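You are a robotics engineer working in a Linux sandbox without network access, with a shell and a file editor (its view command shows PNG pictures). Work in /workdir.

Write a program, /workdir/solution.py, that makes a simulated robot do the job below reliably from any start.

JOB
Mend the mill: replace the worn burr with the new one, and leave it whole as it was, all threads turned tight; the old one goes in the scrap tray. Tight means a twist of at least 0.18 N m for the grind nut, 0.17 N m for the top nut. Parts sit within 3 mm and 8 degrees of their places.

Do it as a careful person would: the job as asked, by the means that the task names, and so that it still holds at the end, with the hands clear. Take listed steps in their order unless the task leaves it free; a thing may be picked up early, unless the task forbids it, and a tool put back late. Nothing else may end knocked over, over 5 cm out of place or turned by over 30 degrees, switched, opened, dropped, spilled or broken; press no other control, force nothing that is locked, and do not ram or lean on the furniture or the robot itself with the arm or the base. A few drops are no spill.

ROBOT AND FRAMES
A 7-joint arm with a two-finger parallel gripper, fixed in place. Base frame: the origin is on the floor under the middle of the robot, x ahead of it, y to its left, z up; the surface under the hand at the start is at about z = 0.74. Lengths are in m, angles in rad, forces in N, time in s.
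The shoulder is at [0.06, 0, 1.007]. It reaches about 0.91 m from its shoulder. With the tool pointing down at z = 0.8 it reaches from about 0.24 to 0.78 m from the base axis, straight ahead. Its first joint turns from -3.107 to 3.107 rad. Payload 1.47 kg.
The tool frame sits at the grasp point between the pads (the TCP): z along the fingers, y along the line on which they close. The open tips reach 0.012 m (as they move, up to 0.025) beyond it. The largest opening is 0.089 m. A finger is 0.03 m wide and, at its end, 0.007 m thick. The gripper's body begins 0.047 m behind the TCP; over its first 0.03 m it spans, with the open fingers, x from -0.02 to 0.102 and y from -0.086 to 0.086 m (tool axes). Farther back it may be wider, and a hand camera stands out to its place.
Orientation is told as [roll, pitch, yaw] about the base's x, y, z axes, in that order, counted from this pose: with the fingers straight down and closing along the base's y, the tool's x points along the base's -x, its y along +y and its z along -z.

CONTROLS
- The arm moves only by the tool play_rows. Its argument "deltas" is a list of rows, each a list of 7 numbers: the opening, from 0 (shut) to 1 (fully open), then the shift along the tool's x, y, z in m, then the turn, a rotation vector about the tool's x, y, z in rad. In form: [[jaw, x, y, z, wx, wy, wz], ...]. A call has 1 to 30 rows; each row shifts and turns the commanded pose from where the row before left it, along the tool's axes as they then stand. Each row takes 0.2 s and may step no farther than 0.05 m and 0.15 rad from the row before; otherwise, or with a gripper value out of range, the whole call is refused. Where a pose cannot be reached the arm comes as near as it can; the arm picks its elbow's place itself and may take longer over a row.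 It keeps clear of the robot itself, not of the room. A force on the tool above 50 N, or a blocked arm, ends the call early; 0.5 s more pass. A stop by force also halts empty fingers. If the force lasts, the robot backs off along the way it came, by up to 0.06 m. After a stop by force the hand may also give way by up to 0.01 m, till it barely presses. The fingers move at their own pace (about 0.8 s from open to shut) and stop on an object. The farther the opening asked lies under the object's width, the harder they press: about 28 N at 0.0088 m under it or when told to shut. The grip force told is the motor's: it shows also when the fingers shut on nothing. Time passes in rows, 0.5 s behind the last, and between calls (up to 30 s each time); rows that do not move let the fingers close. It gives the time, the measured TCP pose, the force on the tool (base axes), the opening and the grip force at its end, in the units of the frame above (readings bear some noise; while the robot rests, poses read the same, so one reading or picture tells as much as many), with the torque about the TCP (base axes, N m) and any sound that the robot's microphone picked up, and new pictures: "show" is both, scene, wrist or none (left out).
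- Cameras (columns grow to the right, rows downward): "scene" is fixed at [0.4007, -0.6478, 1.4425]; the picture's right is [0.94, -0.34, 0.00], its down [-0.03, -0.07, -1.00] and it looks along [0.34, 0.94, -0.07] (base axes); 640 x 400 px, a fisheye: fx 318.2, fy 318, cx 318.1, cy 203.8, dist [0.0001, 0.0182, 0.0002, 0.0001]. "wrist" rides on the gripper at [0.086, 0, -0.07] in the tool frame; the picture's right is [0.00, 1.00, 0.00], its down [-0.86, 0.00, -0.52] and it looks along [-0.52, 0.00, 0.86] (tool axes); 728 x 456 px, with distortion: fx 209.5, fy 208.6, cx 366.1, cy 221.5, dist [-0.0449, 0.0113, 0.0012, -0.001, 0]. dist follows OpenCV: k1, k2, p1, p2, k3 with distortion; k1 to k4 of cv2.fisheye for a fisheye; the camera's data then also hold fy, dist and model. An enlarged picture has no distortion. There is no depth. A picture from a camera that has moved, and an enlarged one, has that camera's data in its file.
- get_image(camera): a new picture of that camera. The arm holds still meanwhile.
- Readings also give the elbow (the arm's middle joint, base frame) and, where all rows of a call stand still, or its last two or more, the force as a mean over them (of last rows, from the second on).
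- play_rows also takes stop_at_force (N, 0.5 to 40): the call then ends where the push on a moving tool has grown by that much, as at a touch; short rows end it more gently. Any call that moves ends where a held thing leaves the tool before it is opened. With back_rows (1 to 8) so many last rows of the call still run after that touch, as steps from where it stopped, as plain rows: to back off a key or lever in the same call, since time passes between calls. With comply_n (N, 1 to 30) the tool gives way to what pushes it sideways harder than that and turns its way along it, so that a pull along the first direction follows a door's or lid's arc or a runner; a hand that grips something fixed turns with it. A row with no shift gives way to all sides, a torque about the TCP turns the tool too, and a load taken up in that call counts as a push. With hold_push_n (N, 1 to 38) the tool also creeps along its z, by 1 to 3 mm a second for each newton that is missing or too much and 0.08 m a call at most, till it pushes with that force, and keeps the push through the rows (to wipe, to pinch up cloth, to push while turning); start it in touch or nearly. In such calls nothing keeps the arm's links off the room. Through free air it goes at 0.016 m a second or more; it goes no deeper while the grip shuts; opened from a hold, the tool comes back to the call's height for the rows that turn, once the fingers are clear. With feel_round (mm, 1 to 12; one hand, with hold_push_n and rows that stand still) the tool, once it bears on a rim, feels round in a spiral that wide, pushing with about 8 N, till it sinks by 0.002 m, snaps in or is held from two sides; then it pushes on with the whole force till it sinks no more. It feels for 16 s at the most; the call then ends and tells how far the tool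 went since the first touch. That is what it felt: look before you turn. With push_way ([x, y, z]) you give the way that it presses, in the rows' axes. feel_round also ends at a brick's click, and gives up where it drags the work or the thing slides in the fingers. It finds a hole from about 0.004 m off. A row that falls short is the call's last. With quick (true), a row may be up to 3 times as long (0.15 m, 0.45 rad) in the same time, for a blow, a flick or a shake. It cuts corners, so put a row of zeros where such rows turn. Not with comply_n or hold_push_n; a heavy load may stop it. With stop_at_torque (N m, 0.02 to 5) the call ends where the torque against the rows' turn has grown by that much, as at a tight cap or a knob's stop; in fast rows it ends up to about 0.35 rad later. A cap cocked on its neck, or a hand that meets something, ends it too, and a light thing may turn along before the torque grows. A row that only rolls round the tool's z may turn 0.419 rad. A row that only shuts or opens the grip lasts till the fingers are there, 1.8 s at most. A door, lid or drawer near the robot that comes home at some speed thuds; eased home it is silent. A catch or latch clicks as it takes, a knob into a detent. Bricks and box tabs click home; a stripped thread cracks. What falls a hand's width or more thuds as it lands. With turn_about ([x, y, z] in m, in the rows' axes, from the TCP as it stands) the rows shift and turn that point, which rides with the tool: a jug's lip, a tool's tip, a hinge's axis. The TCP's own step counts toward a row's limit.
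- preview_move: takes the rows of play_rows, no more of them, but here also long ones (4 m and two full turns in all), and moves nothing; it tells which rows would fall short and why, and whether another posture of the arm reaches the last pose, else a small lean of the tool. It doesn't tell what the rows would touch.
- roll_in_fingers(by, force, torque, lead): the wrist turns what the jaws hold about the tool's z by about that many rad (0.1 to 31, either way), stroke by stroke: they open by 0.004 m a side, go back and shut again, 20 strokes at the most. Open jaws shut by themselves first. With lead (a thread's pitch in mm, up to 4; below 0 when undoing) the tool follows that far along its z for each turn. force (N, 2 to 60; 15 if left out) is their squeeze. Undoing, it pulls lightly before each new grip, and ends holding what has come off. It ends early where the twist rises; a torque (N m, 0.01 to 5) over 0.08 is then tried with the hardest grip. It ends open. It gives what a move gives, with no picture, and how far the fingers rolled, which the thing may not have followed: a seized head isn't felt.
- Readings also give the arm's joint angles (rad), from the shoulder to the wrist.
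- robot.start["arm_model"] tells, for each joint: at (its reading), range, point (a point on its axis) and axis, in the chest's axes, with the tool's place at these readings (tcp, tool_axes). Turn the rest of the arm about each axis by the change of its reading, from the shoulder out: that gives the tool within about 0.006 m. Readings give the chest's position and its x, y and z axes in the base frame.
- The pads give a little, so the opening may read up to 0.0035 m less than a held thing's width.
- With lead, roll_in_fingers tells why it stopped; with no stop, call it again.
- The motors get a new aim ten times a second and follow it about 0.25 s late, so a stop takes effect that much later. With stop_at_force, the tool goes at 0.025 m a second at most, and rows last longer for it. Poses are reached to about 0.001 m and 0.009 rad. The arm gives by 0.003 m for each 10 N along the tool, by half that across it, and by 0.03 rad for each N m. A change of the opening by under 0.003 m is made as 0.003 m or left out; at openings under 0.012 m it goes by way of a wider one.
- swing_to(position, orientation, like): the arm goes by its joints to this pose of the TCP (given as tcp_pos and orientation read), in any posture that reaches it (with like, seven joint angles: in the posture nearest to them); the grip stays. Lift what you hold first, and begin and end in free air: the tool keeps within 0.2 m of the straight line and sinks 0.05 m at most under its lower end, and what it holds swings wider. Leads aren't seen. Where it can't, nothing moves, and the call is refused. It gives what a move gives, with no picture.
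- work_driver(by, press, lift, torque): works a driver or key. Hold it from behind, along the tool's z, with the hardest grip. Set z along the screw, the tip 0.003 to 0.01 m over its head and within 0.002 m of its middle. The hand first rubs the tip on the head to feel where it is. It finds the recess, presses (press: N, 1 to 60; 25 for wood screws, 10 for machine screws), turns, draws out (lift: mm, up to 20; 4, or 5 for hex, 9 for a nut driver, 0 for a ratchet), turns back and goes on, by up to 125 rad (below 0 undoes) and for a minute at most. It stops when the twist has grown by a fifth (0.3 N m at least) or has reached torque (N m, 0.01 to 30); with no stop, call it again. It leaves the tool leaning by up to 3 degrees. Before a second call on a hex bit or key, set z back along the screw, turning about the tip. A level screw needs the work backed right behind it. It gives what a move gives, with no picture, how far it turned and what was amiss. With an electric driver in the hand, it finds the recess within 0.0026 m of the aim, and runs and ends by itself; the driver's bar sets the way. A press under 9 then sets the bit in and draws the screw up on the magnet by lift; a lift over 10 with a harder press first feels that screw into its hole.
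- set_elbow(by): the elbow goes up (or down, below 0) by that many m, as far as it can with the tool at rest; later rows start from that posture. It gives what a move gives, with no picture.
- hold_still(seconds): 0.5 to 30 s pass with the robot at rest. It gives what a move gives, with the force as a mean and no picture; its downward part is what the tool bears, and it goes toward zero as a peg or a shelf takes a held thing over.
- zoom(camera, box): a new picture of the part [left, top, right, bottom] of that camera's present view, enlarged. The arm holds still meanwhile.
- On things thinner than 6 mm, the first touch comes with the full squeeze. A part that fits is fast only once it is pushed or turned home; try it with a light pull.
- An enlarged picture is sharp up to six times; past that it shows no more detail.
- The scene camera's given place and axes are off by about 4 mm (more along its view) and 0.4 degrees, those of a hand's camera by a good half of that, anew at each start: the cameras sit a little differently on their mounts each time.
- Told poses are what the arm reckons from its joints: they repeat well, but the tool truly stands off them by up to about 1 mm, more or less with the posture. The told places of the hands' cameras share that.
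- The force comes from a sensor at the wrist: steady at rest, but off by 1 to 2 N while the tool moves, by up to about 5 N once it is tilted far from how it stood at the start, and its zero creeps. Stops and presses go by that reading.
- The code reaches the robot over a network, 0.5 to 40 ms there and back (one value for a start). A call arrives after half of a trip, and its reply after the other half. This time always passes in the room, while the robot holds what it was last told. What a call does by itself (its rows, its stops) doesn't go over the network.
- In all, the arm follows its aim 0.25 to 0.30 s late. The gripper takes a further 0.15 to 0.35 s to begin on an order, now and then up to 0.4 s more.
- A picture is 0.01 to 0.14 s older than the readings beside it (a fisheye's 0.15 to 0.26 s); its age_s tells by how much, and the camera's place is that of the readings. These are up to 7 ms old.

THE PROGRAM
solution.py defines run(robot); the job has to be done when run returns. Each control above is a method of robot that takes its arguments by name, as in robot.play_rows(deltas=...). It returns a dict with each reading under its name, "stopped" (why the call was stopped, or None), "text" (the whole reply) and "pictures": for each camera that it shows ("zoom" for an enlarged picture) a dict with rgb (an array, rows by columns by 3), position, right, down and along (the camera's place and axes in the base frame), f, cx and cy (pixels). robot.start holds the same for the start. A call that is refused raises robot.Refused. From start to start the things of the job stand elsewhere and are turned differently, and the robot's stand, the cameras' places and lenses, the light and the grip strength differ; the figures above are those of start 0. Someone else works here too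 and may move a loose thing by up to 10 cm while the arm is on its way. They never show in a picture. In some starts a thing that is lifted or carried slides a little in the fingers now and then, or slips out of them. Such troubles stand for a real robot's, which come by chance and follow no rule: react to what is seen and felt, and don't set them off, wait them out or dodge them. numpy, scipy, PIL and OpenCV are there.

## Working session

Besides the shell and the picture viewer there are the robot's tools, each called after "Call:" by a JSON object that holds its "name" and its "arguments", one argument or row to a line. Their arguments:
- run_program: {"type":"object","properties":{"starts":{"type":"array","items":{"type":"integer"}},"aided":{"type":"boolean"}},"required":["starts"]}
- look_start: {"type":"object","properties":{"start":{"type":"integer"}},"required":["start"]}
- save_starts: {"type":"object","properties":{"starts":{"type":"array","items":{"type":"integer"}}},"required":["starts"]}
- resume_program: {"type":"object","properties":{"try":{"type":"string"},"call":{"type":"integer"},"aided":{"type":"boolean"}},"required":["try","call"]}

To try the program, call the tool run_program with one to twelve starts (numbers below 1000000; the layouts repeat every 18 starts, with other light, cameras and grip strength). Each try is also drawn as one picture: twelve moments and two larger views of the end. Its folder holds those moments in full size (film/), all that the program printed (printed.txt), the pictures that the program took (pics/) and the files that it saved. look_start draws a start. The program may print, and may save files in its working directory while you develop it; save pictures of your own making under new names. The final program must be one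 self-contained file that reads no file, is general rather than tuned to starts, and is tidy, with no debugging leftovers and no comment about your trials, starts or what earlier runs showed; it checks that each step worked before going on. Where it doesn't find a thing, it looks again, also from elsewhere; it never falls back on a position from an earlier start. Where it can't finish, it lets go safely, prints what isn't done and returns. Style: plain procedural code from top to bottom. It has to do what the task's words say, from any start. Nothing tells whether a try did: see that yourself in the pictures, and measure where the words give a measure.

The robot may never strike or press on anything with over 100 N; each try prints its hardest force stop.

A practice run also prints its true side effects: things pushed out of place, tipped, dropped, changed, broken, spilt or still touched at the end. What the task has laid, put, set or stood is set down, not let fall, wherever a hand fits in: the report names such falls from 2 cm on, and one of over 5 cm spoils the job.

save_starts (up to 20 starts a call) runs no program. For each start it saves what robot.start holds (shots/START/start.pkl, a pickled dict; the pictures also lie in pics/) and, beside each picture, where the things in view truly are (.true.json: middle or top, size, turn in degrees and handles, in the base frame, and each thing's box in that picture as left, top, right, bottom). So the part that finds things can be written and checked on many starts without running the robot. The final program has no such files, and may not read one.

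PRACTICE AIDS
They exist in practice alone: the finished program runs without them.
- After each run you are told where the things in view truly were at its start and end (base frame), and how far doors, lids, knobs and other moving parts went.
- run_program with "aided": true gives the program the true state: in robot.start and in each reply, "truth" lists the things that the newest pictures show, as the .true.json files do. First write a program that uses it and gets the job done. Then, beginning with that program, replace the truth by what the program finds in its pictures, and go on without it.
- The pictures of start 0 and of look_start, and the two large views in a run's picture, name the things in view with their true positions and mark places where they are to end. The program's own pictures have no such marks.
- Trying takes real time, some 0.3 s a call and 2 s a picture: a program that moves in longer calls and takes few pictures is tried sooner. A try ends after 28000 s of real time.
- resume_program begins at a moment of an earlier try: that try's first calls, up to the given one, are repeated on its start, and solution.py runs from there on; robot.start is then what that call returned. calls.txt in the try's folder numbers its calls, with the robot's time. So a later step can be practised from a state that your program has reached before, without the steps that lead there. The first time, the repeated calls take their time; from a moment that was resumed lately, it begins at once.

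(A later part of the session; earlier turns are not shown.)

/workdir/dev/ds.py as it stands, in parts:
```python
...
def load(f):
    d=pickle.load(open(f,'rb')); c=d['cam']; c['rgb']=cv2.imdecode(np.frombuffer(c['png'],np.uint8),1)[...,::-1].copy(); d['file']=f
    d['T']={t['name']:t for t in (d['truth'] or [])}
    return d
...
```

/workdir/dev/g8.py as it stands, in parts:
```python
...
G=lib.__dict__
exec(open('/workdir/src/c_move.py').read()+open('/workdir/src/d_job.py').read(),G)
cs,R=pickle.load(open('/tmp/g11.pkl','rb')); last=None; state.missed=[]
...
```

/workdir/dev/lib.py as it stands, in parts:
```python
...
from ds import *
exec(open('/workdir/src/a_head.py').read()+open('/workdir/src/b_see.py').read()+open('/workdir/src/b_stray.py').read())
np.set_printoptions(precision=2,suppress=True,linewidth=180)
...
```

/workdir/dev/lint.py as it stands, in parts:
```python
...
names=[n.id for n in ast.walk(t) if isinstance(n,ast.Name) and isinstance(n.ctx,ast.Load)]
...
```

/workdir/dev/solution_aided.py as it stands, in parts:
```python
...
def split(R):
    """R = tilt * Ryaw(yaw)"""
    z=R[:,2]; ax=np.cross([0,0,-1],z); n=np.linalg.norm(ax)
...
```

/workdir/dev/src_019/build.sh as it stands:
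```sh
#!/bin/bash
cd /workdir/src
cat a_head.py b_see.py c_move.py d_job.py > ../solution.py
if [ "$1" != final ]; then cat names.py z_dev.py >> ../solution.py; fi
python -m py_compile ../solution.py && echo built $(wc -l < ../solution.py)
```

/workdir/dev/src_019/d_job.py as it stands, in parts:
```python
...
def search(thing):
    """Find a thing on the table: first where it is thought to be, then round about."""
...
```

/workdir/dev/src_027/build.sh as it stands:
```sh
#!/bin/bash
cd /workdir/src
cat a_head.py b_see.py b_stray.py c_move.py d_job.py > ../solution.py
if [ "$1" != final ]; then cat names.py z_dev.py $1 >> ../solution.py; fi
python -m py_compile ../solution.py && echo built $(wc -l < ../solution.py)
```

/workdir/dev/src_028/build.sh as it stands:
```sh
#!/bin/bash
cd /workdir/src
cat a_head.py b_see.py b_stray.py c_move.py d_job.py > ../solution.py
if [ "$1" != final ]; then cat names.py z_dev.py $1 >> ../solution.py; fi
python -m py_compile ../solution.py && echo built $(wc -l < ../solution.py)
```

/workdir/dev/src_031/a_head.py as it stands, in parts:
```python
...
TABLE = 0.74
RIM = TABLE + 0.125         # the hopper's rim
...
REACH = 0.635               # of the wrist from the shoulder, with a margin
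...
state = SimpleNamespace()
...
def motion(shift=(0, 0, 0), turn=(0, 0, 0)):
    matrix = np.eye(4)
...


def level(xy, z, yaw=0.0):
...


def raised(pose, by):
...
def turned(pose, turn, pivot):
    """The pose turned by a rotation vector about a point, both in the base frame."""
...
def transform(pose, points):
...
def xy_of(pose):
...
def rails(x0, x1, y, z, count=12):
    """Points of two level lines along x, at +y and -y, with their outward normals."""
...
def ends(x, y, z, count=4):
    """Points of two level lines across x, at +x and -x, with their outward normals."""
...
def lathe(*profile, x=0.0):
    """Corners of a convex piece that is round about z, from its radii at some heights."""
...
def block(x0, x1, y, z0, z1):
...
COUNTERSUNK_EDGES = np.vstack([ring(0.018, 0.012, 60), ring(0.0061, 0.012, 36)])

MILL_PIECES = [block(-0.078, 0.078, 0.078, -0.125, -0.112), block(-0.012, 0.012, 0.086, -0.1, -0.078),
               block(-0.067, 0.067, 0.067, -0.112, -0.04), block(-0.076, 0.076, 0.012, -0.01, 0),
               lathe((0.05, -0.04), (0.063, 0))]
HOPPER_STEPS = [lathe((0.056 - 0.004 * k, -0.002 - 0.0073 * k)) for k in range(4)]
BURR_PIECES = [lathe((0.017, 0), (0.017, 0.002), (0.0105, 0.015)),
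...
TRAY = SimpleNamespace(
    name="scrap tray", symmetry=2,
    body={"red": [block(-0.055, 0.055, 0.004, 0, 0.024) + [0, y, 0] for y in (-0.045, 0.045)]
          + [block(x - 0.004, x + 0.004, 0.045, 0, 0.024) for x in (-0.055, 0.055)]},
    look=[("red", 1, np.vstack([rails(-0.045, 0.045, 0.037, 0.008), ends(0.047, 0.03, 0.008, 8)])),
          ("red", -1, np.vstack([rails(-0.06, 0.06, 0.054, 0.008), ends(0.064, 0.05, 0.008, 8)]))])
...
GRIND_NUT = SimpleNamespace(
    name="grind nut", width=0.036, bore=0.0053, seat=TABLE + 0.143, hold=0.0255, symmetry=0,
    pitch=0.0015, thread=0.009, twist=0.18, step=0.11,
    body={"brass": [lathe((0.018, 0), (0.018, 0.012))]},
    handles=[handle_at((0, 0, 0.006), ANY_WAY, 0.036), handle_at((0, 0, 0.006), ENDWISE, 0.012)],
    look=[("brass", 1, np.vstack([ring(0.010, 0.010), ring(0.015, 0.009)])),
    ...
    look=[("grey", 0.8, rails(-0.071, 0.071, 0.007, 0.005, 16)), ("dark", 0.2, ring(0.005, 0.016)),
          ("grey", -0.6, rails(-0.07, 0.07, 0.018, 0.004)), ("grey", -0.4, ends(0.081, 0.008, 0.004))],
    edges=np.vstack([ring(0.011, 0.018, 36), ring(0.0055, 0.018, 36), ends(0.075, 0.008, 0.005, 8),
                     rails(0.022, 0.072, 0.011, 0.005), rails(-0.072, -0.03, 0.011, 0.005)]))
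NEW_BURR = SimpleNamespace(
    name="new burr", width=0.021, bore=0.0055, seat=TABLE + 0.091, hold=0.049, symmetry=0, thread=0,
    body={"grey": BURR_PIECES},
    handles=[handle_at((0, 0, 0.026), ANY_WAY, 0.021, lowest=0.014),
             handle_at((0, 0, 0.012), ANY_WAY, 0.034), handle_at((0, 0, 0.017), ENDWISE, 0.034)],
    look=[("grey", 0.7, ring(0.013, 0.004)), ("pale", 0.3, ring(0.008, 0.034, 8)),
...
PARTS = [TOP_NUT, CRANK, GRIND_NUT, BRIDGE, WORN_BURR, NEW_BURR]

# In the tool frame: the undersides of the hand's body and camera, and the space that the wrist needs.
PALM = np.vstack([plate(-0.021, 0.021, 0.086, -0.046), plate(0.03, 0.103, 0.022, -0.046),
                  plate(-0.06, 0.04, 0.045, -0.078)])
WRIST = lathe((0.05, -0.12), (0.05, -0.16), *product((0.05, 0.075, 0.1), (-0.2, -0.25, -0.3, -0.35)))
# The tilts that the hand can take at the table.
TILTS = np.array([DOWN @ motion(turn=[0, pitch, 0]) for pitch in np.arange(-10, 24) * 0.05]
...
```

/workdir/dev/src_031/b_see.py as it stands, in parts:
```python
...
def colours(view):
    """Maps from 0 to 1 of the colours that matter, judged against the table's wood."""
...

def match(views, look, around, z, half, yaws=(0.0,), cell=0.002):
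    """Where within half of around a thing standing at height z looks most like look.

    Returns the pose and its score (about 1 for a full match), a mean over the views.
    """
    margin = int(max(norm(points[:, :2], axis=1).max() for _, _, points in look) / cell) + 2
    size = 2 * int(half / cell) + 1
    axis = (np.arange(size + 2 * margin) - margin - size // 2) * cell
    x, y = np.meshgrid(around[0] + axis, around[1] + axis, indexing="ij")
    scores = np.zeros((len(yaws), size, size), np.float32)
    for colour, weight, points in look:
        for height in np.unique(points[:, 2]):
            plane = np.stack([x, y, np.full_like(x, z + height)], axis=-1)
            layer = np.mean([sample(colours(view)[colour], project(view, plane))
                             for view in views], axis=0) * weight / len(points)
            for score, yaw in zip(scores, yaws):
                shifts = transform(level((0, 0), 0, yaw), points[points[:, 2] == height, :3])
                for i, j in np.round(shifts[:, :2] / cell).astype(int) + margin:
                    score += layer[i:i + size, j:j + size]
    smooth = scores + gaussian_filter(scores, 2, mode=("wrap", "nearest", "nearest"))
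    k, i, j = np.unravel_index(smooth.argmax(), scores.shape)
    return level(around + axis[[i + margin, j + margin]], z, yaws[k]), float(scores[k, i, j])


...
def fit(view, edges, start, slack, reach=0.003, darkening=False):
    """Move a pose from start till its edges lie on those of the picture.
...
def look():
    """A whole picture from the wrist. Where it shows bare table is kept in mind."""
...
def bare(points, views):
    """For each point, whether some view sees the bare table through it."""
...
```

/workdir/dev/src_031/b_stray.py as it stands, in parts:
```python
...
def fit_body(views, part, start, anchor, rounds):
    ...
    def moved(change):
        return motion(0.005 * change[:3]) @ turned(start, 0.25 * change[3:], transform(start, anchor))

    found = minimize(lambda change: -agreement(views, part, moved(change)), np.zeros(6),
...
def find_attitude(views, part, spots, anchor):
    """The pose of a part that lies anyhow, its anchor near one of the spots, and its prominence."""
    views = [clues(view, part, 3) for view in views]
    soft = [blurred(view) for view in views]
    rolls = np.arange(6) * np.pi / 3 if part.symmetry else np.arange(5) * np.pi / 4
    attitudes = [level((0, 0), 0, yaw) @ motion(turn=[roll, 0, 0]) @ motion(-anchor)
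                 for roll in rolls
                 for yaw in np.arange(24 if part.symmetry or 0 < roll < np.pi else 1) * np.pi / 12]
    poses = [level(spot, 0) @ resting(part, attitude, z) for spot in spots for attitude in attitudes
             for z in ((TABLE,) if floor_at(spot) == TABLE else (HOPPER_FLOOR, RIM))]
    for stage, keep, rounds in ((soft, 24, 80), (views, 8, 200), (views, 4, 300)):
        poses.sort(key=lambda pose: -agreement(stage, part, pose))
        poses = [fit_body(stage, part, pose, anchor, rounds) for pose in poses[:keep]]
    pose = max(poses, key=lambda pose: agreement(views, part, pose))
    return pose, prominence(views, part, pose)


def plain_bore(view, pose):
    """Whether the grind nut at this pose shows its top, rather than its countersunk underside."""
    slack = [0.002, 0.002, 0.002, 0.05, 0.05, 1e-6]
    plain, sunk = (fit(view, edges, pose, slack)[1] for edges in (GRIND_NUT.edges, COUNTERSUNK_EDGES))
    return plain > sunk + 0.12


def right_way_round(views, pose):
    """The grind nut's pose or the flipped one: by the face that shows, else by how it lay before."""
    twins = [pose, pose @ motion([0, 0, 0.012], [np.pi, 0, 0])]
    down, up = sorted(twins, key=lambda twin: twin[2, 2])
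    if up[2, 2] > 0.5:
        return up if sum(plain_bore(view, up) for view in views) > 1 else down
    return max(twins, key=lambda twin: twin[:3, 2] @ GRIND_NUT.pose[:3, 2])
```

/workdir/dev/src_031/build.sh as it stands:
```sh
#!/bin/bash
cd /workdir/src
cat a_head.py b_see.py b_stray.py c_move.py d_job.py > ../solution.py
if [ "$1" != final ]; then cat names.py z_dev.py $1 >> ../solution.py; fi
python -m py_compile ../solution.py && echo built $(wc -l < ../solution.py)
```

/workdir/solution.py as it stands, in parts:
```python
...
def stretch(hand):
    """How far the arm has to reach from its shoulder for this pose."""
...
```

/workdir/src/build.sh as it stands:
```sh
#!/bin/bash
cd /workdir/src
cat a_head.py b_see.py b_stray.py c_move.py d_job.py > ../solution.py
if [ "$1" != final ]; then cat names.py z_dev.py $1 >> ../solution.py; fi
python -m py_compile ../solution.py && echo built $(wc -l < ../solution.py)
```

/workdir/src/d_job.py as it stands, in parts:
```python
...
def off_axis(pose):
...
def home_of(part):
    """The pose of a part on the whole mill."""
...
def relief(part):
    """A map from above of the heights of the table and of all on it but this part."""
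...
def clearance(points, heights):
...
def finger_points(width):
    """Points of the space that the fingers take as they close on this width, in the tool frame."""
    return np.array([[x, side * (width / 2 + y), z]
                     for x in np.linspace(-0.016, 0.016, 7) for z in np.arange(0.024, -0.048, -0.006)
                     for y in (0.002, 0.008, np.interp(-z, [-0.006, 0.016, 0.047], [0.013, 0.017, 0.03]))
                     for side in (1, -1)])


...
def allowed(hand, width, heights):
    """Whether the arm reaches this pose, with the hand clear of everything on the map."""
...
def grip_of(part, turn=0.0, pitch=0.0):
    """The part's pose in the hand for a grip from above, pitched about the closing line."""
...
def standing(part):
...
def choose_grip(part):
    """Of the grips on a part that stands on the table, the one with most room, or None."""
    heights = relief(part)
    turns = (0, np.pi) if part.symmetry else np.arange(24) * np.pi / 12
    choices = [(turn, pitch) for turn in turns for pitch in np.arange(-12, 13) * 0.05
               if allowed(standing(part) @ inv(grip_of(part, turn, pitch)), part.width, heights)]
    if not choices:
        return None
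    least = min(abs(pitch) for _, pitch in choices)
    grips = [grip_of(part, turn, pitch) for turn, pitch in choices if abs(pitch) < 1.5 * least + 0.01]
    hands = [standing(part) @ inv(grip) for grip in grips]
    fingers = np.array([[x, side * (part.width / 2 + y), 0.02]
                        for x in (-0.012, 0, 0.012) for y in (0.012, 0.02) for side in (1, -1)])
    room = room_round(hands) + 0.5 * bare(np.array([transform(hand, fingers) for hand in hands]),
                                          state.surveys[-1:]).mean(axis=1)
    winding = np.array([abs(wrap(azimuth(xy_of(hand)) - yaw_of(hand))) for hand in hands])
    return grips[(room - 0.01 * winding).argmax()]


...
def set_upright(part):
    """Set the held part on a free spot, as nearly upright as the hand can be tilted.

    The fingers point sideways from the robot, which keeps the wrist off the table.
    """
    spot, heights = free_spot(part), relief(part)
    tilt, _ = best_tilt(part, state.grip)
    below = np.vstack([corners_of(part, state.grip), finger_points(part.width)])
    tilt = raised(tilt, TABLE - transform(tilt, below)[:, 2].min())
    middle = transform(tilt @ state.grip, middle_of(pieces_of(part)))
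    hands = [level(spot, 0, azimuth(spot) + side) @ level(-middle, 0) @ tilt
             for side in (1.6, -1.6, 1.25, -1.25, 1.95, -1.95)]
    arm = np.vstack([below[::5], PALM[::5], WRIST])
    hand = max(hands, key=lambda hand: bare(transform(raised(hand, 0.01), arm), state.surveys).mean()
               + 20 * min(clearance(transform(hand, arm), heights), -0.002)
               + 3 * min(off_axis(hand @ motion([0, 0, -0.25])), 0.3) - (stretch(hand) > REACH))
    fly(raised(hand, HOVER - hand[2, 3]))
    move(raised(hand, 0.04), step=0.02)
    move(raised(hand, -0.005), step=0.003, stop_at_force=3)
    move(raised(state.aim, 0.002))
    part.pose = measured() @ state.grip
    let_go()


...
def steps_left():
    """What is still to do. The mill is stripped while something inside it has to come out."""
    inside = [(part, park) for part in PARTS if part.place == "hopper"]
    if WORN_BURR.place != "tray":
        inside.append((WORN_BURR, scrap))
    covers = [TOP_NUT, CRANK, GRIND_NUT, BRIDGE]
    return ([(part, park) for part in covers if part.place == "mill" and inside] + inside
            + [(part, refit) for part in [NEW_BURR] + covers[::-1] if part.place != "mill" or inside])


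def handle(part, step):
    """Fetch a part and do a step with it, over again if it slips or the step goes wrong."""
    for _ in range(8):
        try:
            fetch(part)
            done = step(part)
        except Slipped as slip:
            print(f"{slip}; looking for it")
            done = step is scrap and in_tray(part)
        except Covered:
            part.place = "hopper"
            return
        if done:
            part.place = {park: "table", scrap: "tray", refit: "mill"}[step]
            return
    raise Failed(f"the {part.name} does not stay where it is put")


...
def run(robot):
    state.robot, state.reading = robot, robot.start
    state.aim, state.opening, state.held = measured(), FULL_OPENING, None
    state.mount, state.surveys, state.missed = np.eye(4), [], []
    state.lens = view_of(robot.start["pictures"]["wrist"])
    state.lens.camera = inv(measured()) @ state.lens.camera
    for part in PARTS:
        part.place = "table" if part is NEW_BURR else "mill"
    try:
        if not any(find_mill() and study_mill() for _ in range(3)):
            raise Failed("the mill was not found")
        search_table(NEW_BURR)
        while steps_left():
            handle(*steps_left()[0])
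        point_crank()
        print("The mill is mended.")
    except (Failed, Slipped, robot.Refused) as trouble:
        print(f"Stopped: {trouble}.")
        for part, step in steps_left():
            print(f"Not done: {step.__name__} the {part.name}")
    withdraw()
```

```bash
cd /workdir; python - <<'EOF'
def rep(p,*pairs):
    s=open(p).read()
    for a,b in pairs:
        assert s.count(a)==1,(p,a,s.count(a))
        s=s.replace(a,b)
    open(p,'w').write(s)
rep('src/a_head.py',
('''MILL_PIECES = [block(-0.078, 0.078, 0.078, -0.125, -0.112), block(-0.012, 0.012, 0.086, -0.1, -0.078),
               block(-0.067, 0.067, 0.067, -0.112, -0.04), block(-0.076, 0.076, 0.012, -0.01, 0),
               lathe((0.05, -0.04), (0.063, 0))]''',
'''MILL_PIECES = [block(-0.078, 0.078, 0.078, -0.125, -0.112),
               block(-0.012, 0.012, 0.086, -0.1, -0.078),
               block(-0.067, 0.067, 0.067, -0.112, -0.04),
               block(-0.076, 0.076, 0.012, -0.01, 0), lathe((0.05, -0.04), (0.063, 0))]'''),
('''          ("grey", -0.6, rails(-0.07, 0.07, 0.018, 0.004)), ("grey", -0.4, ends(0.081, 0.008, 0.004))],''',
'''          ("grey", -0.6, rails(-0.07, 0.07, 0.018, 0.004)),
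          ("grey", -0.4, ends(0.081, 0.008, 0.004))],'''),
("# In the tool frame: the undersides of the hand's body and camera, and the space that the wrist needs.",
 "# In the tool frame: the undersides of the hand's body and camera, and the space for the wrist."),
('''WRIST = lathe((0.05, -0.12), (0.05, -0.16), *product((0.05, 0.075, 0.1), (-0.2, -0.25, -0.3, -0.35)))''',
'''WRIST = lathe((0.05, -0.12), (0.05, -0.16),
              *product((0.05, 0.075, 0.1), (-0.2, -0.25, -0.3, -0.35)))'''))
rep('src/b_see.py',
('def match(views, look, around, z, half, yaws=(0.0,), cell=0.002):\n    """Where within half of around a thing standing at height z looks most like look.',
 'def match(views, pattern, around, z, half, yaws=(0.0,), cell=0.002):\n    """Where, up to half from around, a thing standing at height z best shows a pattern of colours.'),
('for _, _, points in look)','for _, _, points in pattern)'),
('for colour, weight, points in look:','for colour, weight, points in pattern:'))
rep('src/b_stray.py',
('''        return motion(0.005 * change[:3]) @ turned(start, 0.25 * change[3:], transform(start, anchor))
''','''        pivot = transform(start, anchor)
        return motion(0.005 * change[:3]) @ turned(start, 0.25 * change[3:], pivot)
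'''),
('''    plain, sunk = (fit(view, edges, pose, slack)[1] for edges in (GRIND_NUT.edges, COUNTERSUNK_EDGES))
''','''    _, plain = fit(view, GRIND_NUT.edges, pose, slack)
    _, sunk = fit(view, COUNTERSUNK_EDGES, pose, slack)
'''),
('''"""The grind nut's pose or the flipped one: by the face that shows, else by how it lay before."""''',
 '''"""The grind nut's pose or the flipped one: by the face that shows, else by how it last lay."""'''),
('''    rolls = np.arange(6) * np.pi / 3 if part.symmetry else np.arange(5) * np.pi / 4
''','''    tumbles = np.arange(6) * np.pi / 3 if part.symmetry else np.arange(5) * np.pi / 4
'''),
('for roll in rolls\n','for roll in tumbles\n'))
rep('src/d_job.py',
('''    return np.array([[x, side * (width / 2 + y), z]
                     for x in np.linspace(-0.016, 0.016, 7) for z in np.arange(0.024, -0.048, -0.006)
                     for y in (0.002, 0.008, np.interp(-z, [-0.006, 0.016, 0.047], [0.013, 0.017, 0.03]))
                     for side in (1, -1)])''',
'''    depths = np.arange(0.024, -0.048, -0.006)
    backs = np.interp(-depths, [-0.006, 0.016, 0.047], [0.013, 0.017, 0.03])
    return np.array([[x, side * (width / 2 + y), z]
                     for x in np.linspace(-0.016, 0.016, 7) for z, back in zip(depths, backs)
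                     for y in (0.002, 0.008, back) for side in (1, -1)])'''),
('''    grips = [grip_of(part, turn, pitch) for turn, pitch in choices if abs(pitch) < 1.5 * least + 0.01]
''','''    grips = [grip_of(part, turn, pitch) for turn, pitch in choices
             if abs(pitch) < 1.5 * least + 0.01]
'''),
('''    hand = max(hands, key=lambda hand: bare(transform(raised(hand, 0.01), arm), state.surveys).mean()
               + 20 * min(clearance(transform(hand, arm), heights), -0.002)
               + 3 * min(off_axis(hand @ motion([0, 0, -0.25])), 0.3) - (stretch(hand) > REACH))
''','''    merits = [bare(transform(raised(hand, 0.01), arm), state.surveys).mean()
              + 20 * min(clearance(transform(hand, arm), heights), -0.002)
              + 3 * min(off_axis(hand @ motion([0, 0, -0.25])), 0.3) - (stretch(hand) > REACH)
              for hand in hands]
    hand = hands[np.argmax(merits)]
'''),
('''    return ([(part, park) for part in covers if part.place == "mill" and inside] + inside
            + [(part, refit) for part in [NEW_BURR] + covers[::-1] if part.place != "mill" or inside])
''','''    stripping = [(part, park) for part in covers if part.place == "mill" and inside]
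    building = [(part, refit) for part in [NEW_BURR] + covers[::-1]
                if part.place != "mill" or inside]
    return stripping + inside + building
'''),
('def handle(part, step):','def do_step(part, step):'),
('handle(*steps_left()[0])','do_step(*steps_left()[0])'))
rep('src/names.py',(' handle ',' do_step '))
EOF
cd src; ./build.sh final; cd ..; python dev/lint.py; cat > dev/g13.py <<'EOF'
import sys,json,glob,time; sys.path.insert(0,'/workdir')
from solution import *
for n in range(18):
    T={}
    for f in glob.glob(f'/workdir/shots/{n}/**/*.true.json',recursive=True):
        d=json.load(open(f)); d=d if isinstance(d,list) else d.get('things',d)
        for t in d: T[t['name']]=t
    if n==0: print(list(T))
    m=T['hand coffee mill']; c=m.get('centre',m.get('top'))
    state.mill=level(c[:2],RIM,np.radians(m['yaw'])); state.surveys=[]; state.mount=np.eye(4)
    state.crank_angle=np.radians(T['mill crank']['yaw']-m['yaw']) if 'mill crank' in T else 0.6
    for p in PARTS: p.pose=home_of(p)
    TRAY.pose=level(xy_of(state.mill)+[0.03,-0.26],TABLE,np.pi/2)
    if 'new burr' not in T: print(n,'no burr'); continue
    b=T['new burr']; NEW_BURR.pose=level(b.get('centre',b.get('top'))[:2],TABLE)
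    h=relief(NEW_BURR); t0=time.time()
    ch=[(t,p) for t in np.arange(24)*np.pi/12 for p in np.arange(-12,13)*0.05 if allowed(standing(NEW_BURR)@inv(grip_of(NEW_BURR,t,p)),0.021,h)]
    print(n,xy_of(NEW_BURR.pose),f'{off_axis(NEW_BURR.pose):.3f}',len(ch),sum(abs(p)<1e-6 for t,p in ch),f'{time.time()-t0:.2f}s')
for part in PARTS:
    part.pose=level((0.45,0.1),TABLE); h=relief(part)
    print(part.name,[round(p,2) for p in np.arange(-12,13)*0.05 if allowed(standing(part)@inv(grip_of(part,0,p)),part.width,h)].__len__())
    part.pose=home_of(part)
EOF
python dev/g13.py
```

```text
built 1553
unused top: []
dups: set()
undefined lathe {'x'}
unused local match {'score'}
long []
['new burr', 'bearing bridge', 'mill crank', 'grind nut', 'top nut', 'worn burr', 'mill scrap', 'hand coffee mill']
0 [ 0.682 -0.027] 0.151 172 6 0.06sTraceback (most recent call last):
  File "/workdir/dev/g13.py", line 9, in <module>
    m=T['hand coffee mill']; c=m.get('centre',m.get('top'))
      ~^^^^^^^^^^^^^^^^^^^^
KeyError: 'hand coffee mill'
```

```bash
cd /workdir; sed -i "s/    m=T\['hand coffee mill'\]; c=/    if 'hand coffee mill' not in T: print(n,'no mill'); continue\n    m=T['hand coffee mill']; c=/" dev/g13.py; python dev/g13.py
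```

```text
['new burr', 'bearing bridge', 'mill crank', 'grind nut', 'top nut', 'worn burr', 'mill scrap', 'hand coffee mill']
0 [ 0.682 -0.027] 0.151 172 6 0.05s
1 no mill
2 no mill
3 [0.587 0.193] 0.170 429 19 0.07s
4 no mill
5 no mill
6 no mill
7 no mill
8 no mill
9 no mill
10 no mill
11 no mill
12 no mill
13 no mill
14 no mill
15 no mill
16 no mill
17 no mill
top nut 19
crank 19
grind nut 19
bridge 19
worn burr 19
new burr 19
```

```bash
cd /workdir; cat > dev/g13.py <<'EOF'
import sys,json,glob,time,re; sys.path.insert(0,'/workdir')
from solution import *
done=set()
for f in sorted(glob.glob('/workdir/runs/0[12]*/log.txt'))[::-1]:
    n=int(f.split('/')[-2].split('start')[1])%18
    s=open(f).read()
    b=re.search(r'= sight new burr -> <([-\d.]+),([-\d.]+)',s); m=re.search(r'= mill_in_place  -> True <([-\d.]+),([-\d.]+),[-\d.]+ y([-\d.]+)',s)
    if n in done or not b or not m or 'study_mill' not in s: continue
    done.add(n)
    state.mill=level([float(m[1]),float(m[2])],RIM,np.radians(float(m[3]))); state.surveys=[]; state.mount=np.eye(4)
    state.crank_angle=0.6
    for p in PARTS: p.pose=home_of(p)
    for p in PARTS[:5]: p.pose=level((0,0),TABLE)
    TRAY.pose=level(xy_of(state.mill)+[0.03,-0.26],TABLE,np.pi/2)
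    NEW_BURR.pose=level([float(b[1]),float(b[2])],TABLE)
    h=relief(NEW_BURR); flat=np.full((1000,1000),TABLE)
    out=[]
    for hh in (flat,h):
        ch=[(t,p) for t in np.arange(24)*np.pi/12 for p in np.arange(-12,13)*0.05 if allowed(standing(NEW_BURR)@inv(grip_of(NEW_BURR,t,p)),0.021,hh)]
        out+=[(len(ch),int(sum(abs(p)<1e-6 for t,p in ch)),round(float(min(abs(p) for t,p in ch)),2))]
    print(n,xy_of(state.mill),xy_of(NEW_BURR.pose),f'{off_axis(NEW_BURR.pose):.3f}',out)
EOF
python dev/g13.py | sort -n
```

```text
0 [ 0.6351 -0.1703] [ 0.6822 -0.0273] 0.151 [(524, 24, 0.0), (178, 6, 0.0)]
1 [0.6355 0.0317] [0.5199 0.1484] 0.164 [(600, 24, 0.0), (375, 15, 0.0)]
2 [0.6349 0.0806] [0.6127 0.2834] 0.204 [(526, 24, 0.0), (522, 24, 0.0)]
3 [0.6363 0.0297] [0.5883 0.1932] 0.170 [(588, 24, 0.0), (451, 19, 0.0)]
4 [0.6852 0.0802] [0.5079 0.1954] 0.211 [(600, 24, 0.0), (586, 24, 0.0)]
5 [0.6333 0.0302] [0.5682 0.1613] 0.146 [(600, 24, 0.0), (210, 6, 0.0)]
6 [ 0.6349 -0.0202] [0.404 0.027] 0.236 [(600, 24, 0.0), (600, 24, 0.0)]
7 [0.6348 0.0301] [0.7819 0.0025] 0.150 [(242, 0, 0.05), (19, 0, 0.05)]
8 [0.6358 0.029 ] [0.6512 0.1697] 0.142 [(536, 24, 0.0), (145, 2, 0.0)]
9 [0.6349 0.0299] [0.5015 0.177 ] 0.199 [(600, 24, 0.0), (564, 24, 0.0)]
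10 [ 0.4713 -0.4982] [ 0.5756 -0.3977] 0.145 [(472, 24, 0.0), (144, 4, 0.0)]
11 [ 0.6849 -0.0207] [0.6069 0.0942] 0.139 [(594, 24, 0.0), (186, 6, 0.0)]
12 [0.6342 0.0286] [0.6476 0.1913] 0.163 [(528, 24, 0.0), (268, 15, 0.0)]
13 [ 0.6353 -0.0208] [0.5987 0.2083] 0.232 [(576, 24, 0.0), (576, 24, 0.0)]
14 [0.6845 0.0798] [0.5661 0.2346] 0.195 [(594, 24, 0.0), (545, 22, 0.0)]
15 [0.634  0.2302] [0.5829 0.3597] 0.139 [(506, 24, 0.0), (135, 4, 0.0)]
16 [ 0.6841 -0.0702] [0.6665 0.0773] 0.149 [(538, 24, 0.0), (190, 6, 0.0)]
17 [0.6347 0.0305] [0.5621 0.2242] 0.207 [(596, 24, 0.0), (594, 24, 0.0)]
```

```bash
cd /workdir/src; ./build.sh ""
```

```text
built 1637
```

Call:
{"name": "run_program", "arguments": {
  "starts": [216,217,218,219,220,221,222,223,224,225,226,227]
}}

```text
start 216: the program ran to its end; ended at 941 s after 664 calls; force stops 0; side effects: none; picture: runs/032_start216/film.png
truly, at the start (base frame, m): new burr middle [0.682, -0.027, 0.757], turned -99.0 degrees; bearing bridge middle [0.635, -0.17, 0.874], turned -90.0 degrees; mill crank middle [0.66, -0.206, 0.917], turned -55.0 degrees; grind nut middle [0.635, -0.17, 0.889], turned -90.0 degrees; top nut middle [0.635, -0.17, 0.92], turned -90.0 degrees; worn burr middle [0.635, -0.17, 0.848], turned -90.0 degrees; mill scrap top [0.665, -0.43, 0.744], turned -90.0 degrees
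truly, at the end (base frame, m): new burr middle [0.635, -0.17, 0.848], turned -180.0 degrees; bearing bridge middle [0.636, -0.171, 0.874], turned -90.0 degrees; mill crank middle [0.661, -0.206, 0.916], turned -55.0 degrees; grind nut middle [0.635, -0.17, 0.889], turned 78.0 degrees; top nut middle [0.635, -0.17, 0.92], turned 27.0 degrees; worn burr middle [0.665, -0.427, 0.761], turned -28.0 degrees; mill scrap top [0.665, -0.43, 0.744], turned -90.0 degrees; hand coffee mill middle [0.635, -0.17, 0.831], turned -90.0 degrees; coffee mill drawer middle [0.624, -0.17, 0.77], slid to 0.0 (shut 0.0, open 0.06); scrap tray middle [0.665, -0.43, 0.752], turned -90.0 degrees; leaflet middle [0.895, 0.12, 0.873], turned -85.0 degrees
truly, parts that move: coffee mill drawer slides from 0 (shut) to 60 (open) mm: 0 at the start, 0 to 0 on the way, 0 at the end
The mill is mended.

start 217: the program ran to its end; ended at 889 s after 609 calls; force stops 0; side effects: none; picture: runs/032_start217/film.png
truly, at the start (base frame, m): new burr middle [0.52, 0.147, 0.757], turned 77.0 degrees; bearing bridge middle [0.635, 0.03, 0.874], turned -90.0 degrees; mill crank middle [0.66, -0.006, 0.917], turned -55.0 degrees; grind nut middle [0.635, 0.03, 0.889], turned -90.0 degrees; top nut middle [0.635, 0.03, 0.92], turned -90.0 degrees; worn burr middle [0.635, 0.03, 0.848], turned -90.0 degrees; mill scrap top [0.665, -0.23, 0.744], turned -90.0 degrees
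truly, at the end (base frame, m): new burr middle [0.634, 0.03, 0.848], turned 65.0 degrees; bearing bridge middle [0.635, 0.03, 0.874], turned -90.0 degrees; mill crank middle [0.659, -0.007, 0.916], turned -57.0 degrees; grind nut middle [0.635, 0.03, 0.889], turned 79.0 degrees; top nut middle [0.635, 0.03, 0.92], turned 26.0 degrees; worn burr middle [0.662, -0.228, 0.761], turned 159.0 degrees; mill scrap top [0.665, -0.23, 0.744], turned -90.0 degrees; hand coffee mill middle [0.635, 0.03, 0.831], turned -90.0 degrees; coffee mill drawer middle [0.624, 0.03, 0.77], slid to 0.0 (shut 0.0, open 0.06); scrap tray middle [0.665, -0.23, 0.752], turned -90.0 degrees; leaflet middle [0.79, 0.388, 0.873], turned -104.0 degrees
truly, parts that move: coffee mill drawer slides from 0 (shut) to 60 (open) mm: 0 at the start, 0 to 0 on the way, 0 at the end
The mill is mended.

start 218: the program ran to its end; ended at 970 s after 674 calls; force stops 0; side effects: none; picture: runs/032_start218/film.png
truly, at the start (base frame, m): new burr middle [0.613, 0.283, 0.757], turned 37.0 degrees; bearing bridge middle [0.635, 0.08, 0.874], turned -90.0 degrees; mill crank middle [0.66, 0.044, 0.917], turned -55.0 degrees; grind nut middle [0.635, 0.08, 0.889], turned -90.0 degrees; top nut middle [0.635, 0.08, 0.92], turned -90.0 degrees; worn burr middle [0.635, 0.08, 0.848], turned -90.0 degrees; mill scrap top [0.665, -0.18, 0.744], turned -90.0 degrees
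truly, at the end (base frame, m): new burr middle [0.635, 0.08, 0.848], turned 15.0 degrees; bearing bridge middle [0.636, 0.08, 0.874], turned -90.0 degrees; mill crank middle [0.659, 0.043, 0.916], turned -57.0 degrees; grind nut middle [0.635, 0.08, 0.889], turned 78.0 degrees; top nut middle [0.635, 0.08, 0.92], turned 127.0 degrees; worn burr middle [0.664, -0.177, 0.761], turned 163.0 degrees; mill scrap top [0.665, -0.18, 0.744], turned -90.0 degrees; hand coffee mill middle [0.635, 0.08, 0.831], turned -90.0 degrees; coffee mill drawer middle [0.624, 0.08, 0.77], slid to 0.0 (shut 0.0, open 0.06); leaflet middle [0.848, 0.308, 0.873], turned -91.0 degrees; scrap tray middle [0.665, -0.18, 0.752], turned -90.0 degrees
truly, parts that move: coffee mill drawer slides from 0 (shut) to 60 (open) mm: 0 at the start, 0 to 0 on the way, 0 at the end
the top nut slipped out of the fingers; looking for it
the top nut slipped out of the fingers; looking for it
The mill is mended.

start 219: the program ran to its end; ended at 937 s after 679 calls; force stops 0; side effects: none; picture: runs/032_start219/film.png
truly, at the start (base frame, m): new burr middle [0.587, 0.193, 0.757], turned -77.0 degrees; bearing bridge middle [0.635, 0.03, 0.874], turned -90.0 degrees; mill crank middle [0.66, -0.006, 0.917], turned -55.0 degrees; grind nut middle [0.635, 0.03, 0.889], turned -90.0 degrees; top nut middle [0.635, 0.03, 0.92], turned -90.0 degrees; worn burr middle [0.635, 0.03, 0.848], turned -90.0 degrees; mill scrap top [0.665, -0.23, 0.744], turned -90.0 degrees
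truly, at the end (base frame, m): new burr middle [0.635, 0.03, 0.848], turned -103.0 degrees; bearing bridge middle [0.635, 0.03, 0.874], turned -90.0 degrees; mill crank middle [0.66, -0.006, 0.916], turned -56.0 degrees; grind nut middle [0.635, 0.03, 0.889], turned 77.0 degrees; top nut middle [0.635, 0.03, 0.92], turned 56.0 degrees; worn burr middle [0.663, -0.231, 0.761], turned 159.0 degrees; mill scrap top [0.665, -0.23, 0.744], turned -90.0 degrees; hand coffee mill middle [0.635, 0.03, 0.831], turned -90.0 degrees; coffee mill drawer middle [0.624, 0.03, 0.77], slid to 0.0 (shut 0.0, open 0.06); scrap tray middle [0.665, -0.23, 0.752], turned -90.0 degrees; leaflet middle [0.81, 0.353, 0.873], turned -105.0 degrees
truly, parts that move: coffee mill drawer slides from 0 (shut) to 60 (open) mm: 0 at the start, 0 to 0 on the way, 0 at the end
the top nut slipped out of the fingers; looking for it
The mill is mended.

start 220: the program ran to its end; ended at 1061 s after 756 calls; force stops 0; side effects: none; picture: runs/032_start220/film.png
truly, at the start (base frame, m): new burr middle [0.507, 0.195, 0.757], turned -100.0 degrees; bearing bridge middle [0.685, 0.08, 0.874], turned -90.0 degrees; mill crank middle [0.71, 0.044, 0.917], turned -55.0 degrees; grind nut middle [0.685, 0.08, 0.889], turned -90.0 degrees; top nut middle [0.685, 0.08, 0.92], turned -90.0 degrees; worn burr middle [0.685, 0.08, 0.848], turned -90.0 degrees; mill scrap top [0.715, -0.18, 0.744], turned -90.0 degrees
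truly, at the end (base frame, m): new burr middle [0.685, 0.08, 0.848], turned -123.0 degrees; bearing bridge middle [0.685, 0.081, 0.874], turned -90.0 degrees; mill crank middle [0.71, 0.044, 0.916], turned -55.0 degrees; grind nut middle [0.685, 0.08, 0.889], turned 79.0 degrees; top nut middle [0.685, 0.08, 0.92], turned 19.0 degrees; worn burr middle [0.715, -0.178, 0.761], turned 165.0 degrees; mill scrap top [0.715, -0.18, 0.744], turned -90.0 degrees; hand coffee mill middle [0.685, 0.08, 0.831], turned -90.0 degrees; coffee mill drawer middle [0.674, 0.08, 0.77], slid to 0.0 (shut 0.0, open 0.06); scrap tray middle [0.715, -0.18, 0.752], turned -90.0 degrees
truly, parts that move: coffee mill drawer slides from 0 (shut) to 60 (open) mm: 0 at the start, 0 to 0 on the way, 0 at the end
The mill is mended.

start 221: the program ran to its end; ended at 950 s after 684 calls; force stops 0; side effects: none; picture: runs/032_start221/film.png
truly, at the start (base frame, m): new burr middle [0.57, 0.162, 0.757], turned 35.0 degrees; bearing bridge middle [0.635, 0.03, 0.874], turned -90.0 degrees; mill crank middle [0.66, -0.006, 0.917], turned -55.0 degrees; grind nut middle [0.635, 0.03, 0.889], turned -90.0 degrees; top nut middle [0.635, 0.03, 0.92], turned -90.0 degrees; worn burr middle [0.635, 0.03, 0.848], turned -90.0 degrees; mill scrap top [0.665, -0.23, 0.744], turned -90.0 degrees; hand coffee mill middle [0.635, 0.03, 0.831], turned -90.0 degrees
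truly, at the end (base frame, m): new burr middle [0.635, 0.03, 0.848], turned -37.0 degrees; bearing bridge middle [0.636, 0.03, 0.874], turned -90.0 degrees; mill crank middle [0.658, -0.007, 0.916], turned -58.0 degrees; grind nut middle [0.635, 0.03, 0.889], turned 71.0 degrees; top nut middle [0.635, 0.03, 0.92], turned -12.0 degrees; worn burr middle [0.663, -0.233, 0.761], turned 159.0 degrees; mill scrap top [0.665, -0.23, 0.744], turned -90.0 degrees; hand coffee mill middle [0.635, 0.03, 0.831], turned -90.0 degrees; coffee mill drawer middle [0.624, 0.03, 0.77], slid to 0.0 (shut 0.0, open 0.06); scrap tray middle [0.665, -0.23, 0.752], turned -90.0 degrees; leaflet middle [0.889, 0.336, 0.873], turned -83.0 degrees
truly, parts that move: coffee mill drawer slides from 0 (shut) to 60 (open) mm: 0 at the start, 0 to 0 on the way, 0 at the end
the bridge slipped out of the fingers; looking for it
the top nut slipped out of the fingers; looking for it
The mill is mended.

start 222: the program ran to its end; ended at 939 s after 671 calls; force stops 0; side effects: none; picture: runs/032_start222/film.png
truly, at the start (base frame, m): new burr middle [0.404, 0.027, 0.757], turned -36.0 degrees; bearing bridge middle [0.635, -0.02, 0.874], turned -90.0 degrees; mill crank middle [0.66, -0.056, 0.917], turned -55.0 degrees; grind nut middle [0.635, -0.02, 0.889], turned -90.0 degrees; top nut middle [0.635, -0.02, 0.92], turned -90.0 degrees; worn burr middle [0.635, -0.02, 0.848], turned -90.0 degrees; mill scrap top [0.665, -0.28, 0.744], turned -90.0 degrees; hand coffee mill middle [0.635, -0.02, 0.831], turned -90.0 degrees; coffee mill drawer middle [0.624, -0.02, 0.77], slid to 0.0 (shut 0.0, open 0.06)
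truly, at the end (base frame, m): new burr middle [0.635, -0.02, 0.848], turned -38.0 degrees; bearing bridge middle [0.635, -0.019, 0.874], turned -90.0 degrees; mill crank middle [0.66, -0.056, 0.916], turned -56.0 degrees; grind nut middle [0.635, -0.02, 0.889], turned 73.0 degrees; top nut middle [0.635, -0.02, 0.92], turned 23.0 degrees; worn burr middle [0.666, -0.283, 0.761], turned -25.0 degrees; mill scrap top [0.666, -0.28, 0.744], turned -90.0 degrees; hand coffee mill middle [0.635, -0.02, 0.831], turned -90.0 degrees; coffee mill drawer middle [0.624, -0.02, 0.77], slid to 0.0 (shut 0.0, open 0.06); scrap tray middle [0.666, -0.28, 0.752], turned -90.0 degrees
truly, parts that move: coffee mill drawer slides from 0 (shut) to 60 (open) mm: 0 at the start, 0 to 0 on the way, 0 at the end
The mill is mended.

start 223: the program ran to its end; ended at 905 s after 641 calls; force stops 0; side effects: none; picture: runs/032_start223/film.png
truly, at the start (base frame, m): new burr middle [0.783, 0.003, 0.757], turned 65.0 degrees; bearing bridge middle [0.635, 0.03, 0.874], turned -90.0 degrees; mill crank middle [0.66, -0.006, 0.917], turned -55.0 degrees; grind nut middle [0.635, 0.03, 0.889], turned -90.0 degrees; top nut middle [0.635, 0.03, 0.92], turned -90.0 degrees; worn burr middle [0.635, 0.03, 0.848], turned -90.0 degrees; mill scrap top [0.665, -0.23, 0.744], turned -90.0 degrees
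truly, at the end (base frame, m): new burr middle [0.635, 0.03, 0.848], turned 82.0 degrees; bearing bridge middle [0.635, 0.03, 0.874], turned -90.0 degrees; mill crank middle [0.659, -0.007, 0.916], turned -57.0 degrees; grind nut middle [0.635, 0.03, 0.889], turned 71.0 degrees; top nut middle [0.635, 0.03, 0.92], turned 32.0 degrees; worn burr middle [0.665, -0.23, 0.761], turned 159.0 degrees; mill scrap top [0.665, -0.23, 0.744], turned -90.0 degrees; hand coffee mill middle [0.635, 0.03, 0.831], turned -90.0 degrees; coffee mill drawer middle [0.624, 0.03, 0.77], slid to 0.0 (shut 0.0, open 0.06); scrap tray middle [0.665, -0.23, 0.752], turned -90.0 degrees; leaflet middle [0.801, 0.376, 0.873], turned -91.0 degrees
truly, parts that move: coffee mill drawer slides from 0 (shut) to 60 (open) mm: 0 at the start, 0 to 0 on the way, 0 at the end
The mill is mended.

start 224: the program ran to its end; ended at 923 s after 647 calls; force stops 0; side effects: none; picture: runs/032_start224/film.png
truly, at the start (base frame, m): new burr middle [0.65, 0.171, 0.757], turned 149.0 degrees; bearing bridge middle [0.635, 0.03, 0.874], turned -90.0 degrees; mill crank middle [0.66, -0.006, 0.917], turned -55.0 degrees; grind nut middle [0.635, 0.03, 0.889], turned -90.0 degrees; top nut middle [0.635, 0.03, 0.92], turned -90.0 degrees; worn burr middle [0.635, 0.03, 0.848], turned -90.0 degrees; mill scrap top [0.665, -0.23, 0.744], turned -90.0 degrees
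truly, at the end (base frame, m): new burr middle [0.635, 0.03, 0.848], turned 59.0 degrees; bearing bridge middle [0.635, 0.03, 0.874], turned -90.0 degrees; mill crank middle [0.659, -0.007, 0.916], turned -58.0 degrees; grind nut middle [0.635, 0.03, 0.889], turned 74.0 degrees; top nut middle [0.635, 0.03, 0.92], turned 24.0 degrees; worn burr middle [0.665, -0.232, 0.761], turned 159.0 degrees; mill scrap top [0.665, -0.23, 0.744], turned -90.0 degrees; hand coffee mill middle [0.635, 0.03, 0.831], turned -90.0 degrees; coffee mill drawer middle [0.624, 0.03, 0.77], slid to 0.0 (shut 0.0, open 0.06); scrap tray middle [0.665, -0.23, 0.752], turned -90.0 degrees
truly, parts that move: coffee mill drawer slides from 0 (shut) to 60 (open) mm: 0 at the start, 0 to 0 on the way, 0 at the end
The mill is mended.

start 225: the program ran to its end; ended at 1067 s after 752 calls; force stops 0; side effects: none; picture: runs/032_start225/film.png
truly, at the start (base frame, m): new burr middle [0.501, 0.177, 0.757], turned 118.0 degrees; bearing bridge middle [0.635, 0.03, 0.874], turned -90.0 degrees; mill crank middle [0.66, -0.006, 0.917], turned -55.0 degrees; grind nut middle [0.635, 0.03, 0.889], turned -90.0 degrees; top nut middle [0.635, 0.03, 0.92], turned -90.0 degrees; worn burr middle [0.635, 0.03, 0.848], turned -90.0 degrees; mill scrap top [0.665, -0.23, 0.744], turned -90.0 degrees; hand coffee mill middle [0.635, 0.03, 0.831], turned -90.0 degrees; coffee mill drawer middle [0.624, 0.03, 0.77], slid to 0.0 (shut 0.0, open 0.06)
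truly, at the end (base frame, m): new burr middle [0.635, 0.03, 0.848], turned 108.0 degrees; bearing bridge middle [0.635, 0.029, 0.874], turned -90.0 degrees; mill crank middle [0.659, -0.007, 0.916], turned -56.0 degrees; grind nut middle [0.635, 0.03, 0.889], turned 78.0 degrees; top nut middle [0.635, 0.03, 0.92], turned 20.0 degrees; worn burr middle [0.663, -0.23, 0.761], turned 159.0 degrees; mill scrap top [0.665, -0.23, 0.744], turned -90.0 degrees; hand coffee mill middle [0.635, 0.03, 0.831], turned -90.0 degrees; coffee mill drawer middle [0.624, 0.03, 0.77], slid to 0.0 (shut 0.0, open 0.06); scrap tray middle [0.665, -0.23, 0.752], turned -90.0 degrees; leaflet middle [0.9, 0.292, 0.873], turned -95.0 degrees
truly, parts that move: coffee mill drawer slides from 0 (shut) to 60 (open) mm: 0 at the start, 0 to 0 on the way, 0 at the end
The mill is mended.

start 226: the program ran to its end; ended at 928 s after 670 calls; force stops 0; side effects: none; picture: runs/032_start226/film.png
truly, at the start (base frame, m): new burr middle [0.574, -0.398, 0.757], turned 21.0 degrees; bearing bridge middle [0.47, -0.498, 0.874], turned -135.0 degrees; mill crank middle [0.463, -0.542, 0.917], turned -100.0 degrees; grind nut middle [0.47, -0.498, 0.889], turned -135.0 degrees; top nut middle [0.47, -0.498, 0.92], turned -135.0 degrees; worn burr middle [0.47, -0.498, 0.848], turned -135.0 degrees; mill scrap top [0.308, -0.703, 0.744], turned -135.0 degrees; hand coffee mill middle [0.47, -0.498, 0.831], turned -135.0 degrees; coffee mill drawer middle [0.463, -0.491, 0.77], slid to 0.0 (shut 0.0, open 0.06)
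truly, at the end (base frame, m): new burr middle [0.47, -0.499, 0.848], turned -60.0 degrees; bearing bridge middle [0.471, -0.499, 0.874], turned -135.0 degrees; mill crank middle [0.461, -0.541, 0.916], turned -102.0 degrees; grind nut middle [0.47, -0.498, 0.889], turned 40.0 degrees; top nut middle [0.47, -0.498, 0.92], turned -26.0 degrees; worn burr middle [0.309, -0.702, 0.761], turned -71.0 degrees; mill scrap top [0.308, -0.704, 0.744], turned -135.0 degrees; hand coffee mill middle [0.47, -0.498, 0.831], turned -135.0 degrees; scrap tray middle [0.308, -0.704, 0.752], turned -135.0 degrees
truly, parts that move: coffee mill drawer slides from 0 (shut) to 60 (open) mm: 0 at the start, 0 to 0 on the way, 0 at the end
The mill is mended.

start 227: the program ran to its end; ended at 1083 s after 769 calls; force stops 0; side effects: none; picture: runs/032_start227/film.png
truly, at the start (base frame, m): new burr middle [0.607, 0.095, 0.757], turned 145.0 degrees; bearing bridge middle [0.685, -0.02, 0.874], turned -90.0 degrees; mill crank middle [0.71, -0.056, 0.917], turned -55.0 degrees; grind nut middle [0.685, -0.02, 0.889], turned -90.0 degrees; top nut middle [0.685, -0.02, 0.92], turned -90.0 degrees; worn burr middle [0.685, -0.02, 0.848], turned -90.0 degrees; mill scrap top [0.715, -0.28, 0.744], turned -90.0 degrees
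truly, at the end (base frame, m): new burr middle [0.685, -0.02, 0.848], turned 54.0 degrees; bearing bridge middle [0.685, -0.02, 0.874], turned -90.0 degrees; mill crank middle [0.71, -0.057, 0.916], turned -56.0 degrees; grind nut middle [0.685, -0.02, 0.889], turned 78.0 degrees; top nut middle [0.685, -0.02, 0.92], turned 13.0 degrees; worn burr middle [0.714, -0.279, 0.761], turned -18.0 degrees; mill scrap top [0.715, -0.28, 0.744], turned -90.0 degrees; hand coffee mill middle [0.685, -0.02, 0.831], turned -90.0 degrees; coffee mill drawer middle [0.674, -0.02, 0.77], slid to 0.0 (shut 0.0, open 0.06); scrap tray middle [0.715, -0.28, 0.752], turned -90.0 degrees; leaflet middle [0.903, 0.322, 0.873], turned -72.0 degrees
truly, parts that move: coffee mill drawer slides from 0 (shut) to 60 (open) mm: 0 at the start, 0 to 0 on the way, 0 at the end
the crank slipped out of the fingers; looking for it
The mill is mended.
```

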